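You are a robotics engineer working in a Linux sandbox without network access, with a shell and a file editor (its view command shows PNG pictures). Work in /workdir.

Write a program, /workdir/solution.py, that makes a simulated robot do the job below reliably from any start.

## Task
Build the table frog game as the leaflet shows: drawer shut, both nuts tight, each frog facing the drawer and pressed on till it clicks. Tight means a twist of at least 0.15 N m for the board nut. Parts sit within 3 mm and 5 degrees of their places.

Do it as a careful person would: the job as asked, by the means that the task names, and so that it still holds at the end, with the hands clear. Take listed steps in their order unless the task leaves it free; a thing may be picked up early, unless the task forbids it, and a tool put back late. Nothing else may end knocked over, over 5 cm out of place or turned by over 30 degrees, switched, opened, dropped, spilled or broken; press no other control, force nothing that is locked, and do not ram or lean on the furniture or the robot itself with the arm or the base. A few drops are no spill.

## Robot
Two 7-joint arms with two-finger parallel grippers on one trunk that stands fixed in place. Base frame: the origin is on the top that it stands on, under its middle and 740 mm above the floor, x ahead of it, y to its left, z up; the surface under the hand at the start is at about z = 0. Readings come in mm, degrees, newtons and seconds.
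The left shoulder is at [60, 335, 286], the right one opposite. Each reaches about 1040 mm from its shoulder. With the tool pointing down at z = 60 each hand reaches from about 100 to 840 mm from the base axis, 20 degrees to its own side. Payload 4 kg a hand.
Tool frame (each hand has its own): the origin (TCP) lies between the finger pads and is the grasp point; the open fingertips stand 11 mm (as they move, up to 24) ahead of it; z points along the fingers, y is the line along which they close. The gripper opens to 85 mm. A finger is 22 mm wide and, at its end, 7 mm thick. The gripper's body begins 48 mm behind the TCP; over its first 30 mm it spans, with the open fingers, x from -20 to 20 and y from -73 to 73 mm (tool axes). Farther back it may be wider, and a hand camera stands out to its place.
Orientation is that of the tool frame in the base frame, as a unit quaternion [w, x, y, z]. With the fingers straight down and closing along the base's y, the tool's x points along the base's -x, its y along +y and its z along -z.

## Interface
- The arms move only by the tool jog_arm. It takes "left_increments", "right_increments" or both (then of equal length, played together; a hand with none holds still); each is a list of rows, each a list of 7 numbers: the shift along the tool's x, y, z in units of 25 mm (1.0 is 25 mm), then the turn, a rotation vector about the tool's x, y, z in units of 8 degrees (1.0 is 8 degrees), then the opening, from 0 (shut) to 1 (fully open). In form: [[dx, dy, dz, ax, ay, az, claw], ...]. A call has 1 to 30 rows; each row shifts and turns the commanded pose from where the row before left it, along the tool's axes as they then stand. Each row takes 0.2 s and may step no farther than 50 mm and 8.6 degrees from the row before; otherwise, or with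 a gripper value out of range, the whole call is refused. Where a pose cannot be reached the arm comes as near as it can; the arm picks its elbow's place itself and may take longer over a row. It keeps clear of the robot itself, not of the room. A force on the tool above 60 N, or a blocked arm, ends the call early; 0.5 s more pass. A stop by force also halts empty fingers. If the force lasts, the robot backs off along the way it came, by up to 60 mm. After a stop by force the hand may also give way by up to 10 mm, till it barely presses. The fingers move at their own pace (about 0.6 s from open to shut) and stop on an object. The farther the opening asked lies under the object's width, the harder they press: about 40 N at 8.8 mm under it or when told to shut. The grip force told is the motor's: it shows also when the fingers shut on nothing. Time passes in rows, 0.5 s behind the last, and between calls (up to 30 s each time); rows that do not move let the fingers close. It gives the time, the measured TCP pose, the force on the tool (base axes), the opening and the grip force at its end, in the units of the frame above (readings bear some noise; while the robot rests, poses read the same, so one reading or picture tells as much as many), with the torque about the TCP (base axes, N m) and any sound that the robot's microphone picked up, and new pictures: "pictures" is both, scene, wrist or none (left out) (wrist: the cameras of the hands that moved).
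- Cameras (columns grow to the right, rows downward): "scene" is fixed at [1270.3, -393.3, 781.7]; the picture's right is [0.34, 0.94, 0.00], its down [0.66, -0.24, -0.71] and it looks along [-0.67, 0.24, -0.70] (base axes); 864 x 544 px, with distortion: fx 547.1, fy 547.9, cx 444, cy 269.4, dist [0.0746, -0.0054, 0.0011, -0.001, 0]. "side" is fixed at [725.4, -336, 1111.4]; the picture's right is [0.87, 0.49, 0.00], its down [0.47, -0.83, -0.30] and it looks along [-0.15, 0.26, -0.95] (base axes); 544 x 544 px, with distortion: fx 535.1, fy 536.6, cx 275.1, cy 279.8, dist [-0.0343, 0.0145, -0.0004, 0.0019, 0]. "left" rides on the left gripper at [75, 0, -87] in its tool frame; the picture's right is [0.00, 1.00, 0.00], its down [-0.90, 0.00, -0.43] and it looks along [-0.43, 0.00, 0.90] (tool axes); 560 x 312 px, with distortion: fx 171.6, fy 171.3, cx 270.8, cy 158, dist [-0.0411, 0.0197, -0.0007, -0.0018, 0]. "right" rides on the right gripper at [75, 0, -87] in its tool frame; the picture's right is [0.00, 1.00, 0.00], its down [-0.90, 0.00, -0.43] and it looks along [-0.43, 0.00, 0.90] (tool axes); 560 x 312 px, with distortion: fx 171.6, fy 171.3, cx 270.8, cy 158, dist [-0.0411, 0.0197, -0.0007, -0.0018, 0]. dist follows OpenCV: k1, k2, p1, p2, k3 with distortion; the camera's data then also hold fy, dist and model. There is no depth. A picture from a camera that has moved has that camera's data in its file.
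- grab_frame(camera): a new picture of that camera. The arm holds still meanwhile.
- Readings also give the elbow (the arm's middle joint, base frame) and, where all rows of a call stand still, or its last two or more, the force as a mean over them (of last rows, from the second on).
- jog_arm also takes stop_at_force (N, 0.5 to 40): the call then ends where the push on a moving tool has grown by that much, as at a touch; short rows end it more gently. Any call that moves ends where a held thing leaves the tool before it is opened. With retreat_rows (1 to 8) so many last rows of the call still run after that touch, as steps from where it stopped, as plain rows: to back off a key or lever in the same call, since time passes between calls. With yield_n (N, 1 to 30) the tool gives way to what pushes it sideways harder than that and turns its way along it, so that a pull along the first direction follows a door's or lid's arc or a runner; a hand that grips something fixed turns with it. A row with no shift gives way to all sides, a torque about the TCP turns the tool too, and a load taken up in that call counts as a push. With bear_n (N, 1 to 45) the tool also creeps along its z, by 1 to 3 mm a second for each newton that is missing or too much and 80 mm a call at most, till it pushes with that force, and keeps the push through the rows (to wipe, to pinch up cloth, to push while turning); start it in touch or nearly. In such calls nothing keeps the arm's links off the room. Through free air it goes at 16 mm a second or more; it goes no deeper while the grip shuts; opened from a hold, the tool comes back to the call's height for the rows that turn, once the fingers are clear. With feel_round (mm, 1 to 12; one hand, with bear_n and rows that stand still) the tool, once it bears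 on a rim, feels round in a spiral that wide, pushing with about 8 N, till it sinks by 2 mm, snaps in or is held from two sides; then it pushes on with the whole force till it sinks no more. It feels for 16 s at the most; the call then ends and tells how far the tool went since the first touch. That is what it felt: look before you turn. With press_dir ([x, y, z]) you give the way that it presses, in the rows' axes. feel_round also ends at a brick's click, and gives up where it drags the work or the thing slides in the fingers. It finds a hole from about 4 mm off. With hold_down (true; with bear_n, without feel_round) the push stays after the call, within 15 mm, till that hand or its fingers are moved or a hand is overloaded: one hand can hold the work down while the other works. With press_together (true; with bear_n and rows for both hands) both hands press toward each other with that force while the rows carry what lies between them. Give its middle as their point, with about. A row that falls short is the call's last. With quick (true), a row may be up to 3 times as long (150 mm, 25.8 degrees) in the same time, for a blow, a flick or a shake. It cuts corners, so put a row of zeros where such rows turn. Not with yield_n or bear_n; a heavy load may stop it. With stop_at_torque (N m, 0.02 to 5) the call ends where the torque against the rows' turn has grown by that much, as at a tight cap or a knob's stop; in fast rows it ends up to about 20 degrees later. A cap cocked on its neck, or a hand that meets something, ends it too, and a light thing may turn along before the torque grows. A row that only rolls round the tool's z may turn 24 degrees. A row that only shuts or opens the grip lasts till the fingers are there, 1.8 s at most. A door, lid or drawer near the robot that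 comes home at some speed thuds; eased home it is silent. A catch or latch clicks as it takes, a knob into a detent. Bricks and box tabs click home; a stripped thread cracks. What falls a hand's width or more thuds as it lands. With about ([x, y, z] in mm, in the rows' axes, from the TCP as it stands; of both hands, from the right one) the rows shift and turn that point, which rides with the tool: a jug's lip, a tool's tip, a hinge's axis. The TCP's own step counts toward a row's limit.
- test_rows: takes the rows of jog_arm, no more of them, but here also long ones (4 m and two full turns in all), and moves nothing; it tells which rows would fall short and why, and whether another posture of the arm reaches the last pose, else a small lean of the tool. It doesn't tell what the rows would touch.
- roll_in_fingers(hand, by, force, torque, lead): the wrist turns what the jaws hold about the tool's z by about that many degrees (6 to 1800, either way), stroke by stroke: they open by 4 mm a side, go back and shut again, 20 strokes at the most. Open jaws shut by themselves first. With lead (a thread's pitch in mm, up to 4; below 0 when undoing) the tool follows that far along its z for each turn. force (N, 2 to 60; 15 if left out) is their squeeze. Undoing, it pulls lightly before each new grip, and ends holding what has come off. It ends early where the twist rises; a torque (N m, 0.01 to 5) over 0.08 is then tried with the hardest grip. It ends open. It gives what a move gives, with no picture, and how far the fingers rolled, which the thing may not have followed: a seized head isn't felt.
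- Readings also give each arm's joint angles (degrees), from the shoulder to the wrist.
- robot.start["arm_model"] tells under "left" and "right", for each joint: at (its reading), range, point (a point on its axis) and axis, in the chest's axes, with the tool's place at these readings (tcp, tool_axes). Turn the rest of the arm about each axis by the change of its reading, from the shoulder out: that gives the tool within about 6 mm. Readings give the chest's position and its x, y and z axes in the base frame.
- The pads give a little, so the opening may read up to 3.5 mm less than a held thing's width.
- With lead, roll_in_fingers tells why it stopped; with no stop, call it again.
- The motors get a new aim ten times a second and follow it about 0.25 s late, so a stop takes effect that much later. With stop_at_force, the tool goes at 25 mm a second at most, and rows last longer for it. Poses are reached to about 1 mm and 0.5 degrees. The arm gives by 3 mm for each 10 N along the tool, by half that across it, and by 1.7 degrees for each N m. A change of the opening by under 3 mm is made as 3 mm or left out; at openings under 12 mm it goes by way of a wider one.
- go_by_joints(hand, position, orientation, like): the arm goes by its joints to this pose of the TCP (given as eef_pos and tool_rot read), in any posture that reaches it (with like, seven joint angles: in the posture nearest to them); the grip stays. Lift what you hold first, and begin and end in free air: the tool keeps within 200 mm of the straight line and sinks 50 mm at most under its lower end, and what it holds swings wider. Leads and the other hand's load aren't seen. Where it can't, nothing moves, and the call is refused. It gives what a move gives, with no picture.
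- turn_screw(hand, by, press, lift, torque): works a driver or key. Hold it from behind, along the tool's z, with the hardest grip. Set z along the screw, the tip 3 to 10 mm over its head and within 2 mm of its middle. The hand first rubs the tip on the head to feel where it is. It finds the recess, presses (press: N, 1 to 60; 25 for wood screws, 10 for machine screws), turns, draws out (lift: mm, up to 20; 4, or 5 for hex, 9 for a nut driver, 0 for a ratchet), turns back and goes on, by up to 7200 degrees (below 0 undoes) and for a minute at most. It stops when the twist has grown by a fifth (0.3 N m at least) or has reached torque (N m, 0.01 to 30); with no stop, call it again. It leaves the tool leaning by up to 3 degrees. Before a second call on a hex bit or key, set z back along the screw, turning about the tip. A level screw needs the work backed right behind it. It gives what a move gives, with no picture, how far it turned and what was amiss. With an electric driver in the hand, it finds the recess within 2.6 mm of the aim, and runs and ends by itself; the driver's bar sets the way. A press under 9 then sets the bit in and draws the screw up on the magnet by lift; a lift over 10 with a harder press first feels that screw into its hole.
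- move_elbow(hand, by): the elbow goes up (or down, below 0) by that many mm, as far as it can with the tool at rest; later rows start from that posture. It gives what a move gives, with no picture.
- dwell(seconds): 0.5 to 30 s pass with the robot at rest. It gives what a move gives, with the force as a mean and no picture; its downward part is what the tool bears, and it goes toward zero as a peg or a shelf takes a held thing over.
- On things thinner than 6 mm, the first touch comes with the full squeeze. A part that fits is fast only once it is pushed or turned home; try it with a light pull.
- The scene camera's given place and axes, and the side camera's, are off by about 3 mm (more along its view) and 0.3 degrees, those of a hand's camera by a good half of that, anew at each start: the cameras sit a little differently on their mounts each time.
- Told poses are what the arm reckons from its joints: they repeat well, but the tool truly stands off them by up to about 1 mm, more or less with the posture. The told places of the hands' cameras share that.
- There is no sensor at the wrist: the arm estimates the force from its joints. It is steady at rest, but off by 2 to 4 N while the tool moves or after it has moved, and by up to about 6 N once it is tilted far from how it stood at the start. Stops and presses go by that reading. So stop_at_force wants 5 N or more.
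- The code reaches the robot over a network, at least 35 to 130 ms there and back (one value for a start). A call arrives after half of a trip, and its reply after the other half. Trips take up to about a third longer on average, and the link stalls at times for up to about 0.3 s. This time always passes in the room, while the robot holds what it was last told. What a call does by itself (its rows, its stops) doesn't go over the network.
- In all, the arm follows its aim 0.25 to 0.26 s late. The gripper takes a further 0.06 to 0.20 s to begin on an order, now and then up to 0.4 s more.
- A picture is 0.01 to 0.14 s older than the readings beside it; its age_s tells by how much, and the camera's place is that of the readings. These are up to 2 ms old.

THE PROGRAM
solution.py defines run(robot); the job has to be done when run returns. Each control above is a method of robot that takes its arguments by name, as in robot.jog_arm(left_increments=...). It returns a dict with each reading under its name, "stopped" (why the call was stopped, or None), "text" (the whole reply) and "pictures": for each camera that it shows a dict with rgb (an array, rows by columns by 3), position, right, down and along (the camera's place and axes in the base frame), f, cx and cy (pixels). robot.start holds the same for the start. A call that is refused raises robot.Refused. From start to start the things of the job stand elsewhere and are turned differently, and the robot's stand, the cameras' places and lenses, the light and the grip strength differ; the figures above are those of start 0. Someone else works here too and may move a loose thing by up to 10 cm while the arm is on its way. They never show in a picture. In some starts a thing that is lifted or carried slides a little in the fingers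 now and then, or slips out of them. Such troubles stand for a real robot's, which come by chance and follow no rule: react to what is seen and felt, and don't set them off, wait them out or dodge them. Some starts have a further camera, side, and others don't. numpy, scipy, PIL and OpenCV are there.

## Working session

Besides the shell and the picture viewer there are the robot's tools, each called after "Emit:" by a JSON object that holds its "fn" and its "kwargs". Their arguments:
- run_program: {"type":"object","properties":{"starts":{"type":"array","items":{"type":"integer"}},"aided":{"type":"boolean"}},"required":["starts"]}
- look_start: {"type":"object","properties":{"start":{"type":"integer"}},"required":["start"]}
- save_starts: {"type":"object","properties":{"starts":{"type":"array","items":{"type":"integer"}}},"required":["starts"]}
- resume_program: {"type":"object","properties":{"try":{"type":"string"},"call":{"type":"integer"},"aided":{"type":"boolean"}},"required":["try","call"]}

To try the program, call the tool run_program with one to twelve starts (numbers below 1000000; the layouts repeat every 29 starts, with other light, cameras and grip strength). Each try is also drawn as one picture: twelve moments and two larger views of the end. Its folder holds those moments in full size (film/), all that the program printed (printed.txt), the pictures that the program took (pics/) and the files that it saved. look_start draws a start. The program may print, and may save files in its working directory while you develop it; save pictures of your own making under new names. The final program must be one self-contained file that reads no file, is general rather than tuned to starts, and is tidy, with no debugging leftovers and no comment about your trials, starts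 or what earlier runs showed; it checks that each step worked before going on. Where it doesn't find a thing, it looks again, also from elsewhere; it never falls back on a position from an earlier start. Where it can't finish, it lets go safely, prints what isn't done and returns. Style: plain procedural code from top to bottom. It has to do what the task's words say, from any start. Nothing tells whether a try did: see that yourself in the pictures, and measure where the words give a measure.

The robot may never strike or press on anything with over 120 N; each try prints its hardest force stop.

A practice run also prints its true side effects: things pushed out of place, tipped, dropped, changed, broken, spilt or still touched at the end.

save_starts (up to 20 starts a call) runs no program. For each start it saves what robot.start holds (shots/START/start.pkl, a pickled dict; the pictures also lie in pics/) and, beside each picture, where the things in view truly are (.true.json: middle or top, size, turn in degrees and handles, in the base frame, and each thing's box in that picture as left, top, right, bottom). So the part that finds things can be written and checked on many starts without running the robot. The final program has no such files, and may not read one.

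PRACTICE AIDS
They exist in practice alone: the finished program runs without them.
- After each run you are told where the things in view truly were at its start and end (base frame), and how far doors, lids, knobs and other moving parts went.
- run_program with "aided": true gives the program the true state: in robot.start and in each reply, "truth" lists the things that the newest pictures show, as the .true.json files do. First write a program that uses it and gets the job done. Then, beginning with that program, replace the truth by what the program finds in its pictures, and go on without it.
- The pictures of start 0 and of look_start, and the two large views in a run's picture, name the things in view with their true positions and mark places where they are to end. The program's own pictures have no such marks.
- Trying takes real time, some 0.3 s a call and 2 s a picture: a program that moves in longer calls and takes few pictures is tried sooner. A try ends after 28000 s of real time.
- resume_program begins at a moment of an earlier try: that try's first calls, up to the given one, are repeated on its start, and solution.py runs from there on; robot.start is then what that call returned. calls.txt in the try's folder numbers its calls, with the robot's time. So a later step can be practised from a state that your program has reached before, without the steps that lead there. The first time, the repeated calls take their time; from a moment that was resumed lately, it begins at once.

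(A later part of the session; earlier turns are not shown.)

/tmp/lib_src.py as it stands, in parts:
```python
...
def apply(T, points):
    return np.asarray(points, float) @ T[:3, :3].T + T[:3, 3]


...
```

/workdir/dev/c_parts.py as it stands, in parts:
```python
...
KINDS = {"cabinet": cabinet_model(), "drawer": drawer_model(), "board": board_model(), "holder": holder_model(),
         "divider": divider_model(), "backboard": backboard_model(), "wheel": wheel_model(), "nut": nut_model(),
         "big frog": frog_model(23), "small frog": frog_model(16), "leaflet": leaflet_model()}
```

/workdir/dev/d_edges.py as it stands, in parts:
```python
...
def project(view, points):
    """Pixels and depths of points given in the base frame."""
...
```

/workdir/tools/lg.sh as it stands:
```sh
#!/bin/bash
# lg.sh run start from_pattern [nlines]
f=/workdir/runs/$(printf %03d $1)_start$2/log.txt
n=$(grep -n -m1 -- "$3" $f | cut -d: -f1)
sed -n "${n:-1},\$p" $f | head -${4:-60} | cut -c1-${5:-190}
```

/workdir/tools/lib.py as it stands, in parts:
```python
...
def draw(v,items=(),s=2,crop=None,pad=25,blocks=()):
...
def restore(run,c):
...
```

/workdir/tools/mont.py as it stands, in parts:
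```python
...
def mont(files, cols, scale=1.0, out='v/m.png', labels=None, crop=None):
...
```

```bash
cd /workdir && tools/lg.sh 27 21 'checkpoint big frog' 150 185 | grep -v "witness\|locate cabinet 0.[6789]\|locate board 0.[6789]" | head -75
```

```text
2110.3 c768 == checkpoint big frog cpu 254 pics 209
2110.3 c768 fetch wheel 14 3 ['46', '58', '61']
2110.3 c768 pick wheel ('wheel', 'left', 6) 46 [71.7 -188.7 0.4 | yaw -3.7 tilt 0.0] [71.8 -185.9 25.6 | yaw 86.3 tilt 15.0]
2117.2 c772   locate wheel 0.84 [0.10 -0.88 -0.27 | 0.01 0.00 0.79]  1 ERR -0.3 -1.5 -0.2 y0.1 t0.0
2123.0 c776   grasp [0.57 -0.29 -0.55 | 0.20 -0.22 0.12] opening 58.0 of 58 36.8
2125.7 c778 DROPPING wheel [71.9 -181.2 56.9 | yaw -3.0 tilt 0.3]
2128.0 c780 TROUBLE dropped
2143.9 c788   best wheel [('1.28 0.82', '[92.4 -152.5 1.3 | yaw 11.1 tilt 2.8]'), ('1.26 0.76', '[91.7 -152.7 0.3 | yaw 11.2 tilt 0.0]')] ERR -0.1 -0.7 1.0 y0.1 t-87.2
2163.2 c795   best wheel [('1.30 0.80', '[91.6 -152.9 0.5 | yaw 11.0 tilt 0.0]'), ('1.28 0.82', '[91.6 -152.7 0.8 | yaw 10.9 tilt 0.6]')] ERR -0.4 -0.9 0.2 y-0.0 t-90.0
2163.2 c795 fetch wheel 14 4 ['57', '58', '58']
2163.2 c795 pick wheel ('wheel', 'right', 3) 57 [91.6 -152.9 0.5 | yaw 11.0 tilt 0.0] [91.1 -150.2 25.7 | yaw -79.0 tilt 15.0]
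2186.3 c801   locate wheel 0.62 [0.53 0.58 -0.44 | -0.00 -0.00 2.68]  1 ERR 0.0 -0.2 -0.2 y2.6 t-90.0
2192.0 c805   grasp [-0.23 -0.05 -0.79 | 0.01 0.14 0.45] opening 58.0 of 58 36.7
2194.9 c808   held wheel 0.72 [0.57 0.13 0.15 | -0.33 -0.22 0.89] 1 ERR 0.4 0.1 0.7 y1.3 t-89.9
2199.0 c810   held wheel 0.83 [0.53 -0.01 0.30 | -0.98 0.26 1.56] 1 ERR 0.4 -1.3 0.6 y0.2 t-89.3
2199.0 c810   aim [1.43 -0.21 50.09 | -0.49 1.12 -1.69]
2201.8 c812   held wheel 0.62 [0.96 0.19 -0.43 | 0.02 0.42 0.01] 1 ERR 0.8 -0.8 1.5 y2.7 t-87.8
2201.8 c812   aim [0.89 -0.52 0.13 | -0.13 -0.92 1.87]
2203.1 c814   held wheel 0.67 [1.04 0.21 -0.58 | 0.08 0.72 0.17] 1 ERR 0.9 -0.7 1.5 y2.7 t-88.4
2203.1 c814   aim [-0.58 -0.52 0.46 | -0.93 -0.16 -0.12]
2204.3 c816     <jog_arm> {'stop_at_force': 7} stopped in row 4 (right hand): touch
2205.7 c816   slid [-0.55 -0.24 7.28 | 0.31 0.03 -0.03] [2.3, 0.2, 2.6]
2205.7 c817     <jog_arm> {'bear_n': 9, 'press_dir': [-0.23397041861320506, -9.195457444022281e-05, 0.9722437116064664], 'feel_round': 2} the right tool went since the first touch: [0.1
2218.1 c817   felt [-0.32 0.08 0.30 | 0.04 -0.36 2.34] [1.9, -0.1, 2.5]
2218.1 c818   held wheel 0.77 [1.34 0.12 -0.92 | -0.47 -0.01 0.95] 1 ERR 1.0 -0.9 2.2 y1.3 t-87.8
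2218.1 c818   inserted [-0.62 -0.02 1.13 | 0.76 -0.00 1.44] [1.9, -0.1, 2.5]
2220.7 c821   locate wheel 0.56 [-2.03 -1.57 -0.24 | 0.18 0.09 0.06]  1 ERR 0.8 0.9 1.0 y-1.1 t-80.6
2220.7 c821   left wheel [-2.03 -1.57 -0.24 | 0.18 0.09 0.06]
2220.7 c821 fetch wheel 14 14 ['26', '27', '29']
2220.7 c821 pick wheel ('wheel', 'right', 3) 26 [406.9 -63.1 79.3 | yaw -150.1 tilt 0.4] [408.1 -65.5 104.5 | yaw 120.1 tilt 14.9]
2223.2 c824   locate wheel 0.64 [0.48 -0.21 0.06 | -0.56 0.04 -0.17]  1 ERR 0.2 0.5 1.2 y-1.1 t-80.3
2228.9 c828   grasp [0.21 -0.28 -0.89 | -0.18 -0.22 -0.25] opening 58.0 of 58 37.0
2232.2 c831   held wheel 0.55 [-0.77 -0.01 -1.04 | -0.42 2.31 0.47] 1 ERR! -1.3 2.5 4.0 y-0.5 t-78.3
2233.2 c833   held wheel 0.58 [-1.20 0.01 -0.57 | -0.30 2.43 0.49] 1 ERR! -1.5 2.4 3.5 y-0.5 t-77.6
2233.2 c833   aim [0.16 0.14 51.22 | -2.55 0.55 -0.37]
2236.3 c835   held wheel 0.59 [-1.22 0.12 -1.22 | -0.09 0.59 0.17] 1 ERR! -0.7 2.3 3.4 y-0.2 t-76.5
2236.3 c835   aim [0.75 1.39 0.36 | 0.99 -0.17 -0.07]
2237.6 c837     <jog_arm> {'stop_at_force': 7} stopped in row 3 (right hand): touch
2238.8 c837   slid [-0.40 -0.21 13.18 | 0.27 -0.26 0.40] [1.8, 0.9, 0.3]
2238.8 c838     <jog_arm> {'bear_n': 9, 'press_dir': [-0.2354607971940434, 0.004275324498729208, 0.9718744438378739], 'feel_round': 2} the right tool went since the first touch: [-0.3, 
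2241.5 c838   felt [-0.50 -2.94 2.80 | 0.14 -0.78 0.05] [0.4, 1.2, 1.5]
2241.5 c839     <jog_arm> {'stop_at_force': 7} stopped in row 1 (right hand): touch
2242.6 c839   slid [-0.50 -2.94 2.80 | 0.14 -0.78 0.05] [-0.3, 0.4, 1.8]
2242.6 c840   held wheel 0.74 [-0.98 0.09 -1.78 | 0.06 -0.71 0.23] 1 ERR! -1.4 1.2 4.2 y-0.1 t-76.8
2242.6 c840   inserted [-0.39 -2.36 3.19 | 1.45 -0.94 0.04] [-0.3, 0.4, 1.8]
2244.1 c841   slid [-0.30 -2.62 19.49 | 1.45 -0.94 0.04] [0.4, 1.2, 0.8]
2244.1 c842   held wheel 0.70 [-1.15 0.08 -1.51 | -0.16 -2.28 0.26] 1 ERR! -0.3 1.5 4.3 y-0.1 t-75.4
2244.1 c842   aim [-0.67 -2.25 4.12 | 3.30 -0.76 -0.14]
2245.5 c844   held wheel 0.63 [-1.20 0.10 -1.47 | -0.06 -3.46 0.06] 1 ERR! -0.4 0.4 4.2 y0.1 t-81.8
2245.5 c844   aim [0.35 1.18 -0.92 | 0.90 -0.18 0.10]
2246.8 c846     <jog_arm> {'stop_at_force': 7} stopped in row 5 (right hand): touch
2248.6 c846   slid [-0.37 -1.46 3.10 | 0.29 -0.25 0.21] [1.0, 0.8, 2.3]
2248.6 c847     <jog_arm> {'stop_at_force': 7} stopped in row 2 (right hand): touch
2249.8 c847   slid [-0.42 -1.54 3.10 | 0.29 -0.25 0.21] [0.8, -0.3, 2.0]
2249.8 c848   held wheel 0.76 [-1.11 0.04 -1.60 | -0.25 -2.94 0.02] 1 ERR! -0.5 1.2 4.3 y0.2 t-83.0
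2249.8 c848   inserted [-0.10 -2.09 3.16 | -0.23 -0.05 0.19] [0.8, -0.3, 2.0]
2251.3 c849   slid [-0.17 -0.50 18.66 | -0.23 -0.05 0.19] [1.5, 1.0, 1.1]
2251.3 c850   held wheel 0.67 [-1.29 0.10 -1.29 | -0.06 -3.55 0.25] 1 ERR! -0.8 0.6 3.5 y0.1 t-82.3
2251.3 c850   aim [-0.20 -0.06 3.57 | 0.61 -0.46 0.06]
2252.4 c852   held wheel 0.65 [-1.31 0.12 -1.35 | -0.01 -4.20 0.12] 1 ERR! -0.4 0.3 4.1 y0.1 t-83.2
2252.4 c852   aim [-0.39 0.69 0.03 | 0.75 0.05 0.15]
2253.4 c854     <jog_arm> {'stop_at_force': 7} stopped in row 5 (right hand): touch
2255.2 c854   slid [-0.31 -1.33 2.94 | -0.13 0.19 0.07] [1.9, 1.0, 1.9]
2255.2 c855     <jog_arm> {'stop_at_force': 7} stopped in row 1 (right hand): touch
2256.3 c855   slid [-0.22 -1.39 2.94 | -0.15 0.18 0.01] [1.4, 1.2, 2.5]
2256.3 c856   held wheel 0.78 [-1.06 0.02 -1.65 | -0.10 -3.93 0.06] 1 ERR! -0.8 0.6 4.6 y0.0 t-84.2
2256.3 c856   inserted [0.19 -1.46 3.47 | -0.42 0.29 0.04] [1.4, 1.2, 2.5]
2257.8 c857   slid [-0.10 0.05 19.17 | -0.30 0.36 0.09] [1.8, 1.2, 0.8]
2257.8 c857 TROUBLE the wheel doesn't go into the board
2257.8 c857 fetch wheel 14 1 ['6']
2259.2 c859   held wheel 0.65 [-1.64 0.08 -0.88 | 0.08 -4.99 -0.30] 1 ERR! -0.1 0.4 3.1 y0.5 t-83.0
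2259.2 c859   aim [0.44 0.42 49.55 | 1.03 0.05 0.56]
2261.9 c861   held wheel 0.70 [-1.32 0.09 -1.24 | -0.09 -4.54 0.13] 1 ERR! -0.4 0.4 3.7 y-0.4 t-84.7
2261.9 c861   aim [-0.33 0.36 0.28 | -0.24 -0.01 -0.33]
2263.1 c863     <jog_arm> {'stop_at_force': 7} stopped in row 4 (right hand): touch
```

```bash
cd /workdir && tools/lg.sh 27 19 'checkpoint big frog' 70 185 | grep -v "witness\|locate cabinet 0.[6789]\|locate board 0.[6789]" | head -42; grep -n -B8 -A12 "wheel isn't where" runs/027_start20/log.txt | cut -c1-185; sed -n '/^def wheel/,/^$/p;/"wheel"/,+6p' dev/c_parts.py | cut -c1-220
```

```text
1660.5 c604 == checkpoint big frog cpu 243 pics 178
1660.5 c604 fetch wheel 12 10 ['43', '45', '54']
1660.5 c604 pick wheel ('wheel', 'right', 3) 43 [290.6 99.3 -0.1 | yaw 90.9 tilt 0.0] [287.9 99.2 25.1 | yaw 0.9 tilt 15.0]
1676.4 c610   locate wheel 0.71 [0.31 -0.77 0.05 | 0.00 0.00 -3.86]  1 ERR! 0.4 -1.4 -0.3 y-4.0 t0.0
1682.2 c614   grasp [0.20 0.34 -0.61 | 0.26 -0.17 0.07] opening 58.0 of 58 42.0
1685.4 c617   held wheel 0.74 [-0.55 0.25 0.56 | 1.31 0.59 -1.71] 1 ERR 0.5 -0.3 -0.1 y-2.0 t1.1
1690.0 c620   held wheel 0.85 [-0.03 0.25 -0.21 | 1.13 0.36 -1.97] 1 ERR -0.2 -1.0 0.9 y-1.0 t-0.5
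1690.0 c620   aim [-2.41 -1.04 50.92 | -0.09 -0.32 2.11]
1692.9 c622   held wheel 0.74 [0.13 0.19 -0.53 | 0.92 0.23 -1.40] 1 ERR 0.6 -0.2 0.4 y-1.6 t-0.5
1692.9 c622   aim [0.24 -0.11 0.57 | 0.11 -0.27 -0.53]
1694.2 c624     <jog_arm> {'stop_at_force': 7} stopped in row 4 (right hand): touch
1695.7 c624   slid [0.75 -0.19 5.66 | 0.17 0.43 -0.73] [1.1, 1.6, -0.2]
1695.7 c625     <jog_arm> {'stop_at_force': 7} stopped in row 2 (right hand): touch
1696.9 c625   slid [0.21 0.08 4.97 | -0.05 0.38 -0.73] [0.3, 0.2, 0.2]
1696.9 c626   held wheel 0.69 [0.17 0.00 -0.60 | 0.30 0.47 -0.84] 1 ERR 0.9 -0.8 1.1 y-2.5 t-1.3
1696.9 c626   inserted [0.40 -0.31 5.26 | -0.28 0.84 -1.43] [0.3, 0.2, 0.2]
1696.9 c627     <jog_arm> {'stop_at_force': 7} stopped in row 2 (right hand): touch
1698.2 c627   slid [1.37 -0.69 6.76 | -0.25 0.80 -0.94] [1.2, 1.0, 2.6]
1700.8 c630   locate wheel 0.77 [-1.26 3.29 -0.15 | 2.72 -0.02 0.32]  1 ERR! -1.3 0.4 6.4 y-0.8 t-2.0
1700.8 c630   left wheel [0.16 2.62 6.61 | 2.47 0.75 -0.64]
1700.8 c630 fetch wheel 12 12 ['29', '39', '40']
1700.8 c630 pick wheel ('wheel', 'right', 3) 29 [558.1 -145.4 84.7 | yaw 59.2 tilt 3.0] [557.0 -144.4 110.0 | yaw -30.6 tilt 12.1]
1703.1 c633   locate wheel 0.71 [-0.16 0.89 -0.18 | 1.99 0.01 0.12]  1 ERR! -1.6 0.1 5.8 y-0.6 t0.3
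1708.9 c637   grasp [0.47 -0.37 -3.37 | 0.18 0.27 -0.06] opening 52.0 of 58 41.5
1712.7 c639 TROUBLE the fingers didn't get hold of the wheel
1725.4 c645   locate wheel 0.49 [0.48 2.89 -0.62 | -2.48 0.10 0.04]  2 ERR! -4.1 3.9 5.3 y-0.5 t-6.5
1725.4 c645   locate wheel 0.49 [-1.39 -4.04 0.36 | -1.63 -0.24 0.20]  2 ERR! 1.1 -1.5 5.8 y-0.4 t-5.8
1725.4 c645   locate wheel 0.65 [-1.33 -4.12 -0.17 | -1.51 -0.11 0.28]  1 ERR! 1.1 -1.5 5.7 y-0.3 t-6.2
1725.4 c645 fetch wheel 12 12 ['30', '40', '41']
1725.4 c645 pick wheel ('wheel', 'right', 6) 30 [560.5 -148.4 84.0 | yaw 59.7 tilt 2.8] [559.3 -147.3 109.3 | yaw 149.9 tilt 12.3]
1729.7 c648   locate wheel 0.45 [-0.35 0.17 -0.02 | 0.48 -0.17 5.87]  1 ERR! 1.0 -1.8 4.9 y5.5 t-5.2
1729.7 c648 TROUBLE the wheel isn't where it was
1741.6 c654   locate wheel 0.43 [0.09 -1.13 -1.25 | 0.55 0.09 0.09]  2 ERR! 2.5 -1.8 4.1 y-0.2 t-5.3
1741.6 c654   locate wheel 0.44 [0.09 -0.97 -1.21 | 0.45 0.08 0.08]  2 ERR! 2.5 -1.8 4.1 y-0.2 t-5.2
1741.6 c654   locate wheel 0.43 [-0.18 -0.60 0.25 | 0.62 -0.06 -5.92]  1 ERR! 1.9 -1.9 5.7 y-6.2 t-5.2
1741.6 c654   locate wheel 0.55 [2.96 -1.47 -0.31 | 1.06 -0.31 0.36]  1 ERR! 4.4 0.6 4.8 y0.1 t-4.7
1741.6 c654 fetch wheel 12 12 ['40', '43', '43']
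1741.6 c654 pick wheel ('wheel', 'right', 2) 40 [563.5 -146.1 83.1 | yaw 60.1 tilt 4.3] [567.6 -148.1 108.1 | yaw -30.1 tilt 19.2]
1749.0 c657   locate wheel 0.65 [-2.92 0.63 0.32 | -2.81 0.12 -0.06]  1 ERR! 1.9 -1.9 5.4 y0.0 t-7.4
1755.5 c661   grasp [0.69 -1.82 -4.15 | 0.08 0.39 -0.43] opening 52.0 of 58 42.0
1758.9 c663 TROUBLE the fingers didn't get hold of the wheel
1770.5 c669   locate wheel 0.44 [0.41 4.95 -0.26 | 0.40 0.05 -0.22]  2 ERR! -2.0 1.2 5.2 y-0.0 t-7.1
385-1628.4 c585   locate board 0.68 [-0.09 -0.24 0.07 | 0.21 0.06 -0.15]  1 ERR! -2.8 -1.5 -0.7 y0.4 t0.5
386-1628.4 c585   locate wheel 0.68 [-0.11 -0.23 -0.07 | 1.12 0.12 6.00]  1 ERR! -2.3 -2.8 -0.4 y5.4 t-7.4
387-1628.4 c585   left wheel [-0.11 -0.23 -0.07 | 1.12 0.12 6.00]
388-1628.4 c585 fetch wheel 14 14 ['27', '30', '32']
389-1628.4 c585 pick wheel ('wheel', 'right', 2) 27 [422.5 -57.4 77.9 | yaw 19.4 tilt 1.6] [423.8 -60.6 103.0 | yaw -70.6 tilt 16.6]
390-1631.6 c588   locate cabinet 0.73 [0.40 -0.21 0.26 | -0.13 -0.01 0.08]  1 ERR! -2.6 -0.7 -0.7 y0.4 t0.1
391-1631.6 c588   locate board 0.61 [0.04 1.07 -0.47 | 0.06 -0.03 -0.15]  1 ERR! -2.6 -0.4 -0.8 y0.4 t0.4
392-1631.6 c588   locate wheel 0.43 [0.35 0.39 -0.19 | 1.36 0.04 -6.03]  1 ERR -1.9 -1.4 -0.8 y-0.7 t-6.1
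393:1631.6 c588 TROUBLE the wheel isn't where it was
394-1643.4 c594   locate cabinet 0.69 [0.19 -0.55 0.49 | -0.12 0.07 -0.06]  2 ERR -2.2 -1.1 -0.2 y0.3 t0.1
395-1643.4 c594   locate board 0.67 [0.05 -0.19 0.10 | -0.24 -0.06 0.20]  2 ERR -2.2 -0.8 -0.2 y0.5 t0.2
396-1643.4 c594   locate wheel 0.60 [0.20 1.09 -0.74 | 2.15 -0.22 -6.09]  2 ERR -1.8 -1.3 -0.5 y-0.6 t-5.7
397-1643.4 c594 == checkpoint wheel cpu 164 pics 164
398-1643.4 c594 fetch backboard 11 4 ['28', '31', '38']
399-1643.4 c594 pick backboard ('backboard', 'left', 1) 28 [722.7 92.7 8.8 | yaw -27.1 tilt 0.1] [692.6 108.2 128.8 | yaw 152.9 tilt 14.9]
400-1658.3 c598   locate holder 0.67 [2.02 2.55 0.12 | 0.22 -0.03 0.00]  1 ERR -1.1 -0.5 -1.0 y-0.1 t0.2
401-1658.3 c598   locate backboard 0.74 [0.46 -0.97 0.28 | -9.36 -0.33 -0.19]  1 ERR -1.0 0.2 -1.4 y-0.2 t0.2
402-1665.3 c602   grasp [-0.18 -0.22 -0.28 | -0.00 -0.11 -0.30] opening 7.9 of 8 44.7
403-1667.3 c603 DROPPING backboard [724.9 92.5 34.9 | yaw -26.8 tilt 9.3]
404-1669.7 c605 TROUBLE dropped
405-1692.4 c614   locate holder 0.91 [-0.43 0.46 0.18 | -0.13 -0.01 -0.11]  2 ERR -1.3 0.1 -0.8 y-0.2 t0.0
def wheel_model():
    """The wheel lies on two of its four blades."""
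    blades = [shift(0, 0, 12.7) @ turn("x", angle) for angle in (45, 135)]
    outline = [moved_outline(T, cage(-16, 16, -16, 16, -2, 2, 3)) for T in blades]
    outline += [line((17 * s, 0, 12.7), (28 * s, 0, 12.7), 3, 2) for s in SIDES]
    outline += [moved_outline(shift(0, 0, 12.7) @ turn("y", 90 * s), ring(0, 0, 29, 3, 10, (-1, 0))) for s in SIDES]
    blocks = [b for T in blades for b in placed(T, [block(-16, 16, -16, 16, -2, 2)])] + [block(-29, 29, -2.5, 2.5, 10.2, 15.2)]
    held = grips((0, 0, 11.5), 25.4, 0, (0,)) + grips((0, 0, 15), 58, 90, (-15, 15, -30, 30), cost=8)
    held += grips((0, 0, 15.5), 25.4, 0, (-20, 20, -35, 35, -50, 50), final=False) + grips((0, 0, 16), 58, 90, (-45, 45), cost=8, final=False)
    return part(outline, blocks, [coat(RED, blocks[:2], 1.2)], 2, (0, 90, 180, 270), (0, 180), symmetry=180, grips=held)

         "divider": divider_model(), "backboard": backboard_model(), "wheel": wheel_model(), "nut": nut_model(),
         "big frog": frog_model(23), "small frog": frog_model(16), "leaflet": leaflet_model()}
```

```bash
cd /workdir && cat tools/vw.py; cat > /tmp/w1.py <<'EOF'
exec(open('/workdir/tools/lib.py').read())
ims=[]
for run,c in (('27_21',801),('27_21',812),('27_21',821),('27_21',835),('27_19',610),('27_19',622),('27_19',630),('27_20',585)):
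    v=restore(run,c); T=v['poses']['wheel']
    uv=project(v,apply(T,np.array([[0,0,12.7]])))[0][0]
    crop=[uv[0]-55,uv[1]-40,uv[0]+55,uv[1]+40]
    ims+=[draw(v,[],4,crop),draw(v,[(KINDS['wheel'],T)],4,crop)]
mont(ims,4,'/workdir/v/m.png') if False else cv2.imwrite('/workdir/v/m.png',np.vstack([np.hstack([cv2.resize(i,(440,320)) for i in ims[k:k+4]]) for k in range(0,16,4)]))
EOF
python3 /tmp/w1.py; sed -n '/^def board_model/,/^$/p' dev/c_parts.py | cut -c1-200; cat dev/d_edges.py
```

```text
# usage: vw.py run_start cols scale names(comma|all|none) call call ...   (crop with name list if 'c' prefix)
exec(open('/workdir/tools/lib.py').read())
run,cols,sc,which=sys.argv[1],int(sys.argv[2]),float(sys.argv[3]),sys.argv[4]
crop=which.startswith('@'); which=which.lstrip('@')
ims=[]; have=[int(n[1:]) for n in names(run,'v0')+names(run,'v1')]
calls=[]
for a in sys.argv[5:]:
    if '-' in a: lo,hi=map(int,a.split('-')); calls+=[c for c in have if lo<=c<=hi]
    else: calls.append(max(c for c in have if c<=int(a)))
for c in calls:
    v=V(run,'v%04d'%c); ns=list(v['poses']) if which=='all' else [] if which=='none' else which.split(',')
    items=[(KINDS[v['things'][n]['kind']],v['poses'][n],[b for m in v['poses'] if m!=n for b in placed(v['poses'][m],KINDS[v['things'][m]['kind']]['blocks'])]) for n in ns]
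    ims.append(draw(v,items,s=sc,crop='auto' if crop else None))
mont(ims,cols,1,'/workdir/v/m.png',labels=calls)
def board_model():
    outline = [cage(-95, 95, -62.5, 62.5, 0, 8), ring(0, -27.5, 8, 17), ring(0, -27.5, 8, 12.5)]
    outline += [line((x, 32.5, 9), (x, 32.5, 14), 3, 2) for x in (-60, 0, 60)]
    blocks = [block(-95, 95, -62.5, 62.5, 0, 8)] + [block(x - 2.5, x + 2.5, 30, 35, 8, 15) for x in (-60, 0, 60)]
    held = grips((0, -27.5, 23), 52, 90, (0, -15, 15, -30, 30, -42, 42))
    for s in SIDES:
        outline += [ring(88 * s, -29.5, 8, 3.5, 12), ring(52 * s, -23.5, 8, 15), ring(52 * s, -23.5, 8, 10.5),
                    loop(18 * s, 26 * s, -39.5, -32.3, 37), loop(18 * s, 26 * s, -22.7, -15.5, 37),
                    uprights(18 * s, 26 * s, -39.5, -15.5, 8, 37)]
        blocks += [block(18 * s, 26 * s, -39.5, -15.5, 8, 37)]
        held += grips((22 * s, -27.5, 23), 24, 0, (0, -15, 15, -30, 30), cost=8)
    skin = [coat(WHITE, blocks[:1], 3.5), coat(BLUE, blocks[4:], 3)]
    skin += [coat_round(BROWN, egg(x, y, 8.1, r, r, 0.05), 2, True) for x, y, r in ((0, -27.5, 17), (52, -23.5, 15), (-52, -23.5, 15))]
    return part(outline, blocks, skin, 6, grips=held)



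# ---------------------------------------------------------------- pictures and outlines

def project(view, points):
    """Pixels and depths of points given in the base frame."""
    p = (points - view["pose"][:3, 3]) @ view["pose"][:3, :3]
    depth = p[..., 2]
    x, y = p[..., 0] / np.maximum(depth, 1), p[..., 1] / np.maximum(depth, 1)
    k1, k2, p1, p2, k3 = view["dist"]
    r2 = np.minimum(x * x + y * y, 6.0)
    k = 1 + r2 * (k1 + r2 * (k2 + r2 * k3))
    u = x * k + 2 * p1 * x * y + p2 * (r2 + 2 * x * x)
    v = y * k + p1 * (r2 + 2 * y * y) + 2 * p2 * x * y
    K = view["K"]
    return np.stack([K[0, 0] * u + K[0, 2], K[1, 1] * v + K[1, 2]], -1), depth


def in_picture(view, pixels, depth, border=2):
    rows, columns = view["rgb"].shape[:2]
    return ((depth > 20) & (pixels[..., 0] > border) & (pixels[..., 0] < columns - 1 - border)
            & (pixels[..., 1] > border) & (pixels[..., 1] < rows - 1 - border))


def on_level(view, pixels, z):
    """Where the rays through these pixels meet the level z."""
    pixels = np.reshape(pixels, (-1, 1, 2)).astype(float)
    xy = cv2.undistortPointsIter(pixels, view["K"], view["dist"], None, None, (3, 20, 1e-4))[:, 0]
    rays = np.column_stack([xy, np.ones(len(xy))]) @ view["pose"][:3, :3].T
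    eye = view["pose"][:3, 3]
    return eye + rays * ((z - eye[2]) / np.minimum(rays[:, 2], -1e-3))[:, None]


def sample(image, pixels):
    grid = np.reshape(pixels, (pixels.shape[0], -1, 2)).astype(np.float32)
    values = cv2.remap(image, grid, None, cv2.INTER_LINEAR, borderMode=cv2.BORDER_REPLICATE)
    return values.reshape(pixels.shape[:-1] + image.shape[2:])


def sight(eye, points, blocks, grow=-0.3):
    """How much of the way from the eye to each point is free of the blocks: 1 for all of it."""
    free = np.ones(len(points))
    if not len(blocks) or not len(points):
        return free
    frames, half, radius = map(np.array, zip(*blocks))
    half = half + radius[:, None] + grow
    centres, rays = frames[:, :3, 3] - eye, points - eye
    along = np.clip(rays @ centres.T / np.sum(rays ** 2, 1)[:, None], 0, 1)
    apart = np.sum(centres ** 2, 1) - 2 * along * (rays @ centres.T) + along ** 2 * np.sum(rays ** 2, 1)[:, None]
    p, b = np.nonzero(apart < np.sum(half ** 2, 1))
    start = np.einsum("bi,bij->bj", -centres, frames[:, :3, :3])[b]
    way = np.einsum("pi,pij->pj", rays[p], frames[b, :3, :3]) + 1e-7
    first, second = (-half[b] - start) / way, (half[b] - start) / way
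    enter, leave = np.minimum(first, second).max(1), np.maximum(first, second).min(1)
    np.minimum.at(free, p, np.where((enter < leave) & (leave > 0), enter, 1))
    return free


def hidden(eye, points, blocks, grow=-0.3):
    """Which of the points lie behind one of the blocks, seen from the eye."""
    return sight(eye, points, blocks, grow) < 1


def rim(egg, eye):
    """Outline rows round an ellipsoid (the unit ball's image under a 4 x 4 map) as the eye sees it."""
    eye = apply(inv(egg), eye)
    u = unit(np.cross(eye, [0.3, 0.5, 0.81]))
    circle = ring(0, 0, 0, 1, int(8 + np.linalg.norm(egg[:3, :3])))[:, :6].reshape(-1, 2, 3)[..., :2] @ [u, np.cross(unit(eye), u)]
    points = apply(egg, eye / (eye @ eye) + circle[:, 0] * np.sqrt(max(0, 1 - 1 / (eye @ eye))))
    return np.column_stack([points, unit(circle[:, 1] @ egg[:3, :3].T), np.zeros((len(points), 4))])


def behind_eggs(eye, points, eggs):
    covered = np.zeros(len(points), bool)
    for back in map(inv, eggs):
        start, way = apply(back, eye), (points - eye) @ back[:3, :3].T
        nearest = np.minimum(-(way @ start) / np.sum(way ** 2, 1), 1)
        covered |= np.linalg.norm(start + nearest[:, None] * way, axis=1) < 0.98
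    return covered


def visible_outline(view, part, T, screens=()):
    """The outline's points that the view shows, with their directions, in the part's own frame."""
    eye = apply(inv(T), view["pose"][:3, 3])
    rows = np.concatenate([part["outline"]] + [rim(egg, eye) for egg in part.get("eggs", [])[1:]])
    points, along, facing, radius = np.split(rows, [3, 6, 9], 1)
    points = points + radius * unit(np.cross(along, points - eye))
    seen = (np.sum(facing * (eye - points), 1) >= 0) & in_picture(view, *project(view, apply(T, points)), 4)
    seen[seen] = ~(behind_eggs(eye, points[seen], part["eggs"]) if "eggs" in part else hidden(eye, points[seen], part["blocks"]))
    seen[seen] = ~hidden(view["pose"][:3, 3], apply(T, points[seen]), view["screens"] + list(screens), 1.5)
    return points[seen], along[seen]


def find_edges(view, points, along, reach):
    """For outline points: the picture's normal, the nearby edge's pixel and that edge's contrast."""
    pixels = project(view, points)[0]
    tangent = unit(project(view, points + along)[0] - pixels)
    normal = tangent[:, ::-1] * [1, -1]
    steps = np.arange(-reach - 1, reach + 1.01, 0.5)
    grid = (pixels[:, None, None] + steps[:, None, None] * normal[:, None, None]
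            + np.array([-1.2, 0, 1.2])[:, None] * tangent[:, None, None])
    profile = sample(view["soft"], grid).mean(2)
    slope = np.linalg.norm(profile[:, 2:] - profile[:, :-2], axis=2)
    before, middle, after = slope[:, :-2], slope[:, 1:-1], slope[:, 2:]
    contrast = middle / (profile[:, 2:-2].max(2) + 40)
    peaks = (middle >= before) & (middle > after)
    score = peaks * np.sqrt(np.minimum(contrast, 0.3)) * np.exp(-(steps[2:-2] / reach) ** 2 * 0.7)
    pick = np.arange(len(points)), score.argmax(1)
    bow = np.maximum(2 * middle - before - after, 1e-6)
    offset = steps[2:-2][pick[1]] + 0.25 * np.clip((after - before) / bow, -1, 1)[pick]
    return normal, pixels + offset[:, None] * normal, (contrast * peaks)[pick]


def fit_outline(shots, spreads, reaches=(8, 5, 3, 2, 1.5)):
    """Fits numbers, each expected to be 0 give or take its spread, so that outlines lie on edges.

    A shot is (view, part, place, screens); place(numbers) is the part's pose. Returns the numbers and the
    share of the visible outline that lies on an edge; it is low too if the edges that run one way are missing."""
    spreads = np.array(spreads, float)
    x = np.zeros(len(spreads))
    share = 0.0
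    for i, reach in enumerate(np.repeat(reaches, 2)):
        if i % 2 == 0:
            outlines = [visible_outline(view, part, place(x), screens) for view, part, place, screens in shots]
        rows, misses, weights, ways = [], [], [], []
        for (view, _, place, _), (points, along) in zip(shots, outlines):
            if len(points) < 4:
                continue
            T = place(x)
            normal, target, contrast = find_edges(view, apply(T, points), along @ T[:3, :3].T, reach)
            pixels = project(view, apply(T, points))[0]
            moved = [project(view, apply(place(x + 0.05 * e), points))[0] for e in np.eye(len(x))]
            rows.append(np.sum((np.array(moved) - pixels) * normal, 2).T / 0.05)
            misses.append(np.sum((target - pixels) * normal, 1))
            weights.append(np.clip((contrast - 0.03) / 0.07, 0, 1))
            ways.append(np.abs(along).argmax(1))
        if sum(map(len, misses)) < 12:
            return x, 0.0
        J, miss, weight, way = map(np.concatenate, (rows, misses, weights, ways))
        step = np.zeros(len(x))
        for width in (0.6 * reach, 0.4 * reach, 0.3 * reach, 0.3 * reach):
            w = weight / (1 + ((miss - J @ step) / width) ** 2) ** 2 / max(width, 0.5) ** 2 * 0.2
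            step = np.linalg.solve(J.T @ (J * w[:, None]) + np.diag(spreads ** -2), J.T @ (w * miss) - x / spreads ** 2)
        x = x + step
        found = (np.abs(miss - J @ step) < 0.8) & (weight > 0.3)
        share = min([found.mean()] + [found[way == i].mean() + 0.2 for i in (0, 1) if np.sum(way == i) >= 8])
        S['groups'] = (found.mean(), [(np.sum(way == i), round(float(found[way == i].mean()), 2) if np.any(way == i) else 0) for i in (0, 1)])
    return x, share
```

View /workdir/v/m.png

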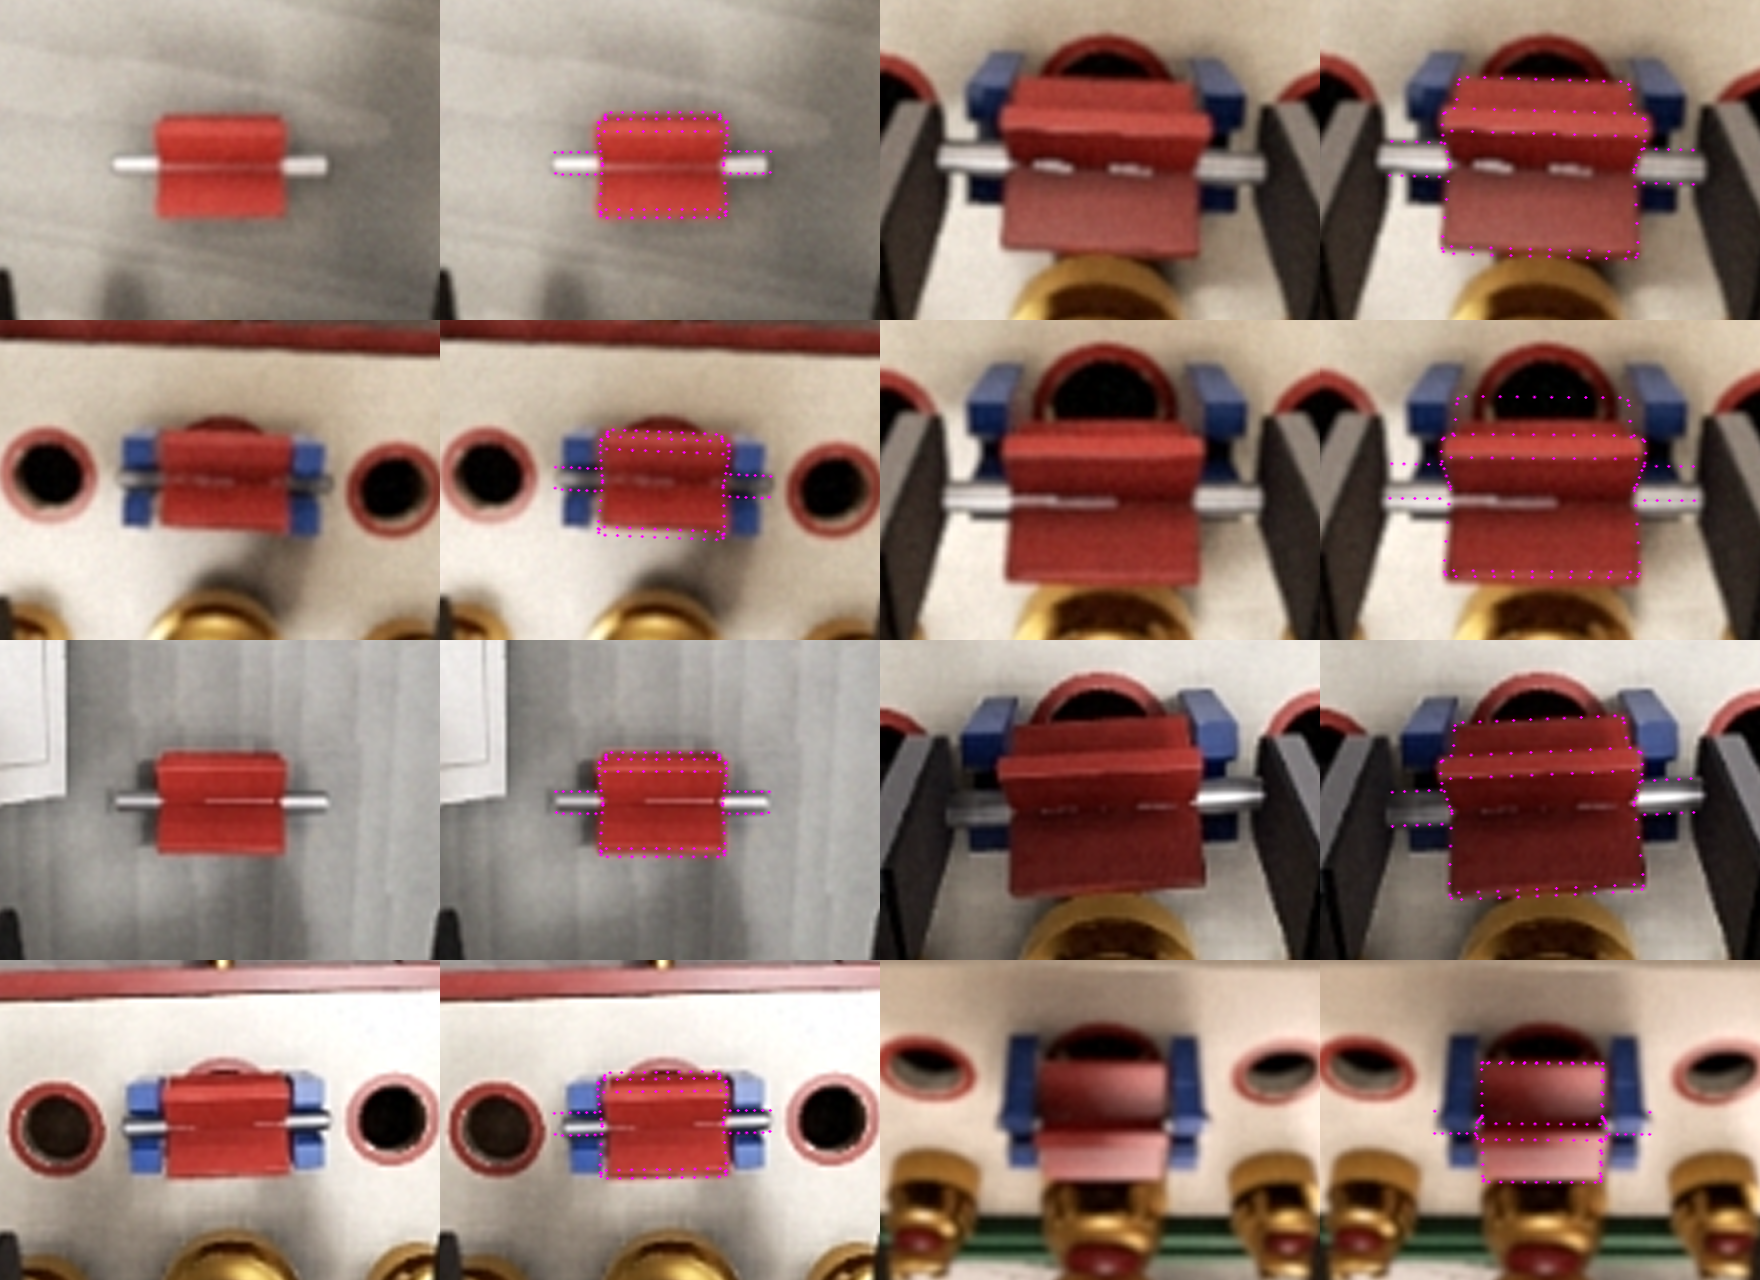

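```bash
cd /workdir && for d in runs/02[2-7]_start*; do awk -v d=$d '/checkpoint big frog/{f=1} /checkpoint wheel/{if(f){print d, s; exit}} f&&/ pick wheel/{s=s" pick"$7 $8} f&&/ felt /{s=s" felt"} f&&/ left wheel/{s=s" L["$5" "$6" "$7" "$9" "$10" "$11} f&&/TROUBLE/{s=s" T"}' $d/log.txt; done | tr -d "'" | cut -c6-230; sed -n '/^def grips/,/^$/p;/^def part/,/^$/p;/^def turned/,/^$/p;/^def finger_blocks/,/^$/p;/^def line/,/^$/p' dev/c_shapes.py dev/c_parts.py | cut -c1-200
```

```text
022_start20  pick4)55 L[[0.34 0.15 -0.04 1.36 0.13 5.91] pick2)27 L[[0.67 -0.00 -0.09 0.85 0.06 0.06]
022_start3  pick2)34 L[[0.39 -2.07 0.90 1.75 0.09 0.05] pick2)29 L[[0.28 0.04 0.07 2.92 -0.09 0.16]
022_start7  pick6)36 L[[0.05 0.51 -0.18 0.90 -0.10 -0.05]
023_start1  pick2)38 felt felt L[[-1.19 -2.74 0.60 -0.14 0.07 -0.25] pick3)29 felt L[[0.23 -0.97 0.06 -0.40 0.03 -5.96] pick3)28 T
023_start5  pick3)43 felt L[[0.44 -0.29 0.10 -2.16 -0.11 0.07]
023_start6  pick2)35 L[[-0.23 0.43 0.09 2.81 0.05 -0.12]
025_start11  pick19)56 pick3)32 L[[0.54 -1.84 0.21 1.68 0.02 0.01]
025_start12  pick7)34 L[[0.15 -3.69 -0.10 -1.95 0.01 0.29] pick7)23 felt L[[0.34 -3.95 -0.11 -2.75 -0.02 0.04] pick7)23 T
025_start13  pick7)41 L[[-0.03 0.77 0.06 -0.39 -0.02 0.05]
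026_start12 
027_start16  pick0)18 pick2)32 L[[0.21 -0.21 -0.02 0.02 0.19 -0.05]
027_start17  pick1)12 pick6)33 T pick7)40 L[[-0.69 0.91 -0.10 -0.58 -0.08 -5.92] pick3)37 L[[-0.15 0.20 0.35 1.05 0.13 -0.21]
027_start18  pick2)38 T T pick7)42 L[[0.05 1.07 0.04 -0.73 0.06 -0.01]
027_start19  pick3)43 L[[0.16 2.62 6.61 2.47 0.75 -0.64] pick3)29 T pick6)30 T pick2)40 T pick7)40 L[[0.17 1.28 -0.04 -0.21 0.06 0.04]
027_start20  pick4)62 L[[-0.11 -0.23 -0.07 1.12 0.12 6.00] pick2)27 T
027_start21  pick6)46 T pick3)57 felt L[[-2.03 -1.57 -0.24 0.18 0.09 0.06] pick3)26 felt T T T felt felt L[[0.97 0.15 -0.12 0.61 0.03 0.02]
def line(a, b, radius=0.0, pitch=4.0):
    """Outline rows (point, direction, facing, radius) along an edge or, with a radius, a rod's two sides."""
    a, b = np.array(a, float), np.array(b, float)
    count = max(2, int(np.linalg.norm(b - a) / pitch))
    points = a + (b - a) * ((np.arange(count) + 0.5) / count)[:, None]
    return np.array([[*p, *unit(b - a), 0, 0, 0, r] for p in points for r in {radius, -radius}])

def finger_blocks(opening):
    """Both fingers in the tool's frame: the pads and their linkages."""
    y, tip = opening / 2, fingertip(opening)
    swing = np.arccos((y - 5.7) / 57.5) - np.radians(49.9)
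    knuckle = 30.6 + 31.5 * np.cos(swing) + 4.1 * np.sin(swing), -83.5 + 31.5 * np.sin(swing) - 4.1 * np.cos(swing)
    finger = [block(-11, 11, y, y + 7.5, tip - 38, tip), link((y + 7.5, tip - 42), (y + 25.5, tip - 51), 14, 6),
              link((y + 25.5, tip - 51), knuckle, 14, 6), link(knuckle, (30.6, -83.5), 14, 7),
              link((13.2, -77.5), (y + 7.5, tip - 44.5), 19.5, 6)]
    return finger + placed(turn("z", 180), finger)

def grips(point, width, closing, leans, gape=16.0, roll=0.0, cost=0.0, final=True):
    """Grips with the pads' ends round a point, closing along the part's y turned by closing degrees."""
    return [{"pose": shift(*point) @ turn("z", closing) @ turn("y", roll) @ turn("z", half) @ DOWN @ turn("y", lean)
             @ shift(0, 0, 9 - fingertip(width)), "width": width, "gape": min(85, width + gape), "final": final,
             "slant": np.eye(4), "tipped": np.eye(4), "cost": cost + 0.1 * abs(lean) + 0.004 * lean ** 2}
            for half in (0, 180) for lean in leans]

def turned(T, ways):
    return [{**grip, "pose": T @ grip["pose"]} for grip in ways]

def part(outline, blocks, skin, cell, rolls=(0,), ends=(0,), **more):
    """A part's edges, solids and coloured surface; cell is the grain with which it is searched for.
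```

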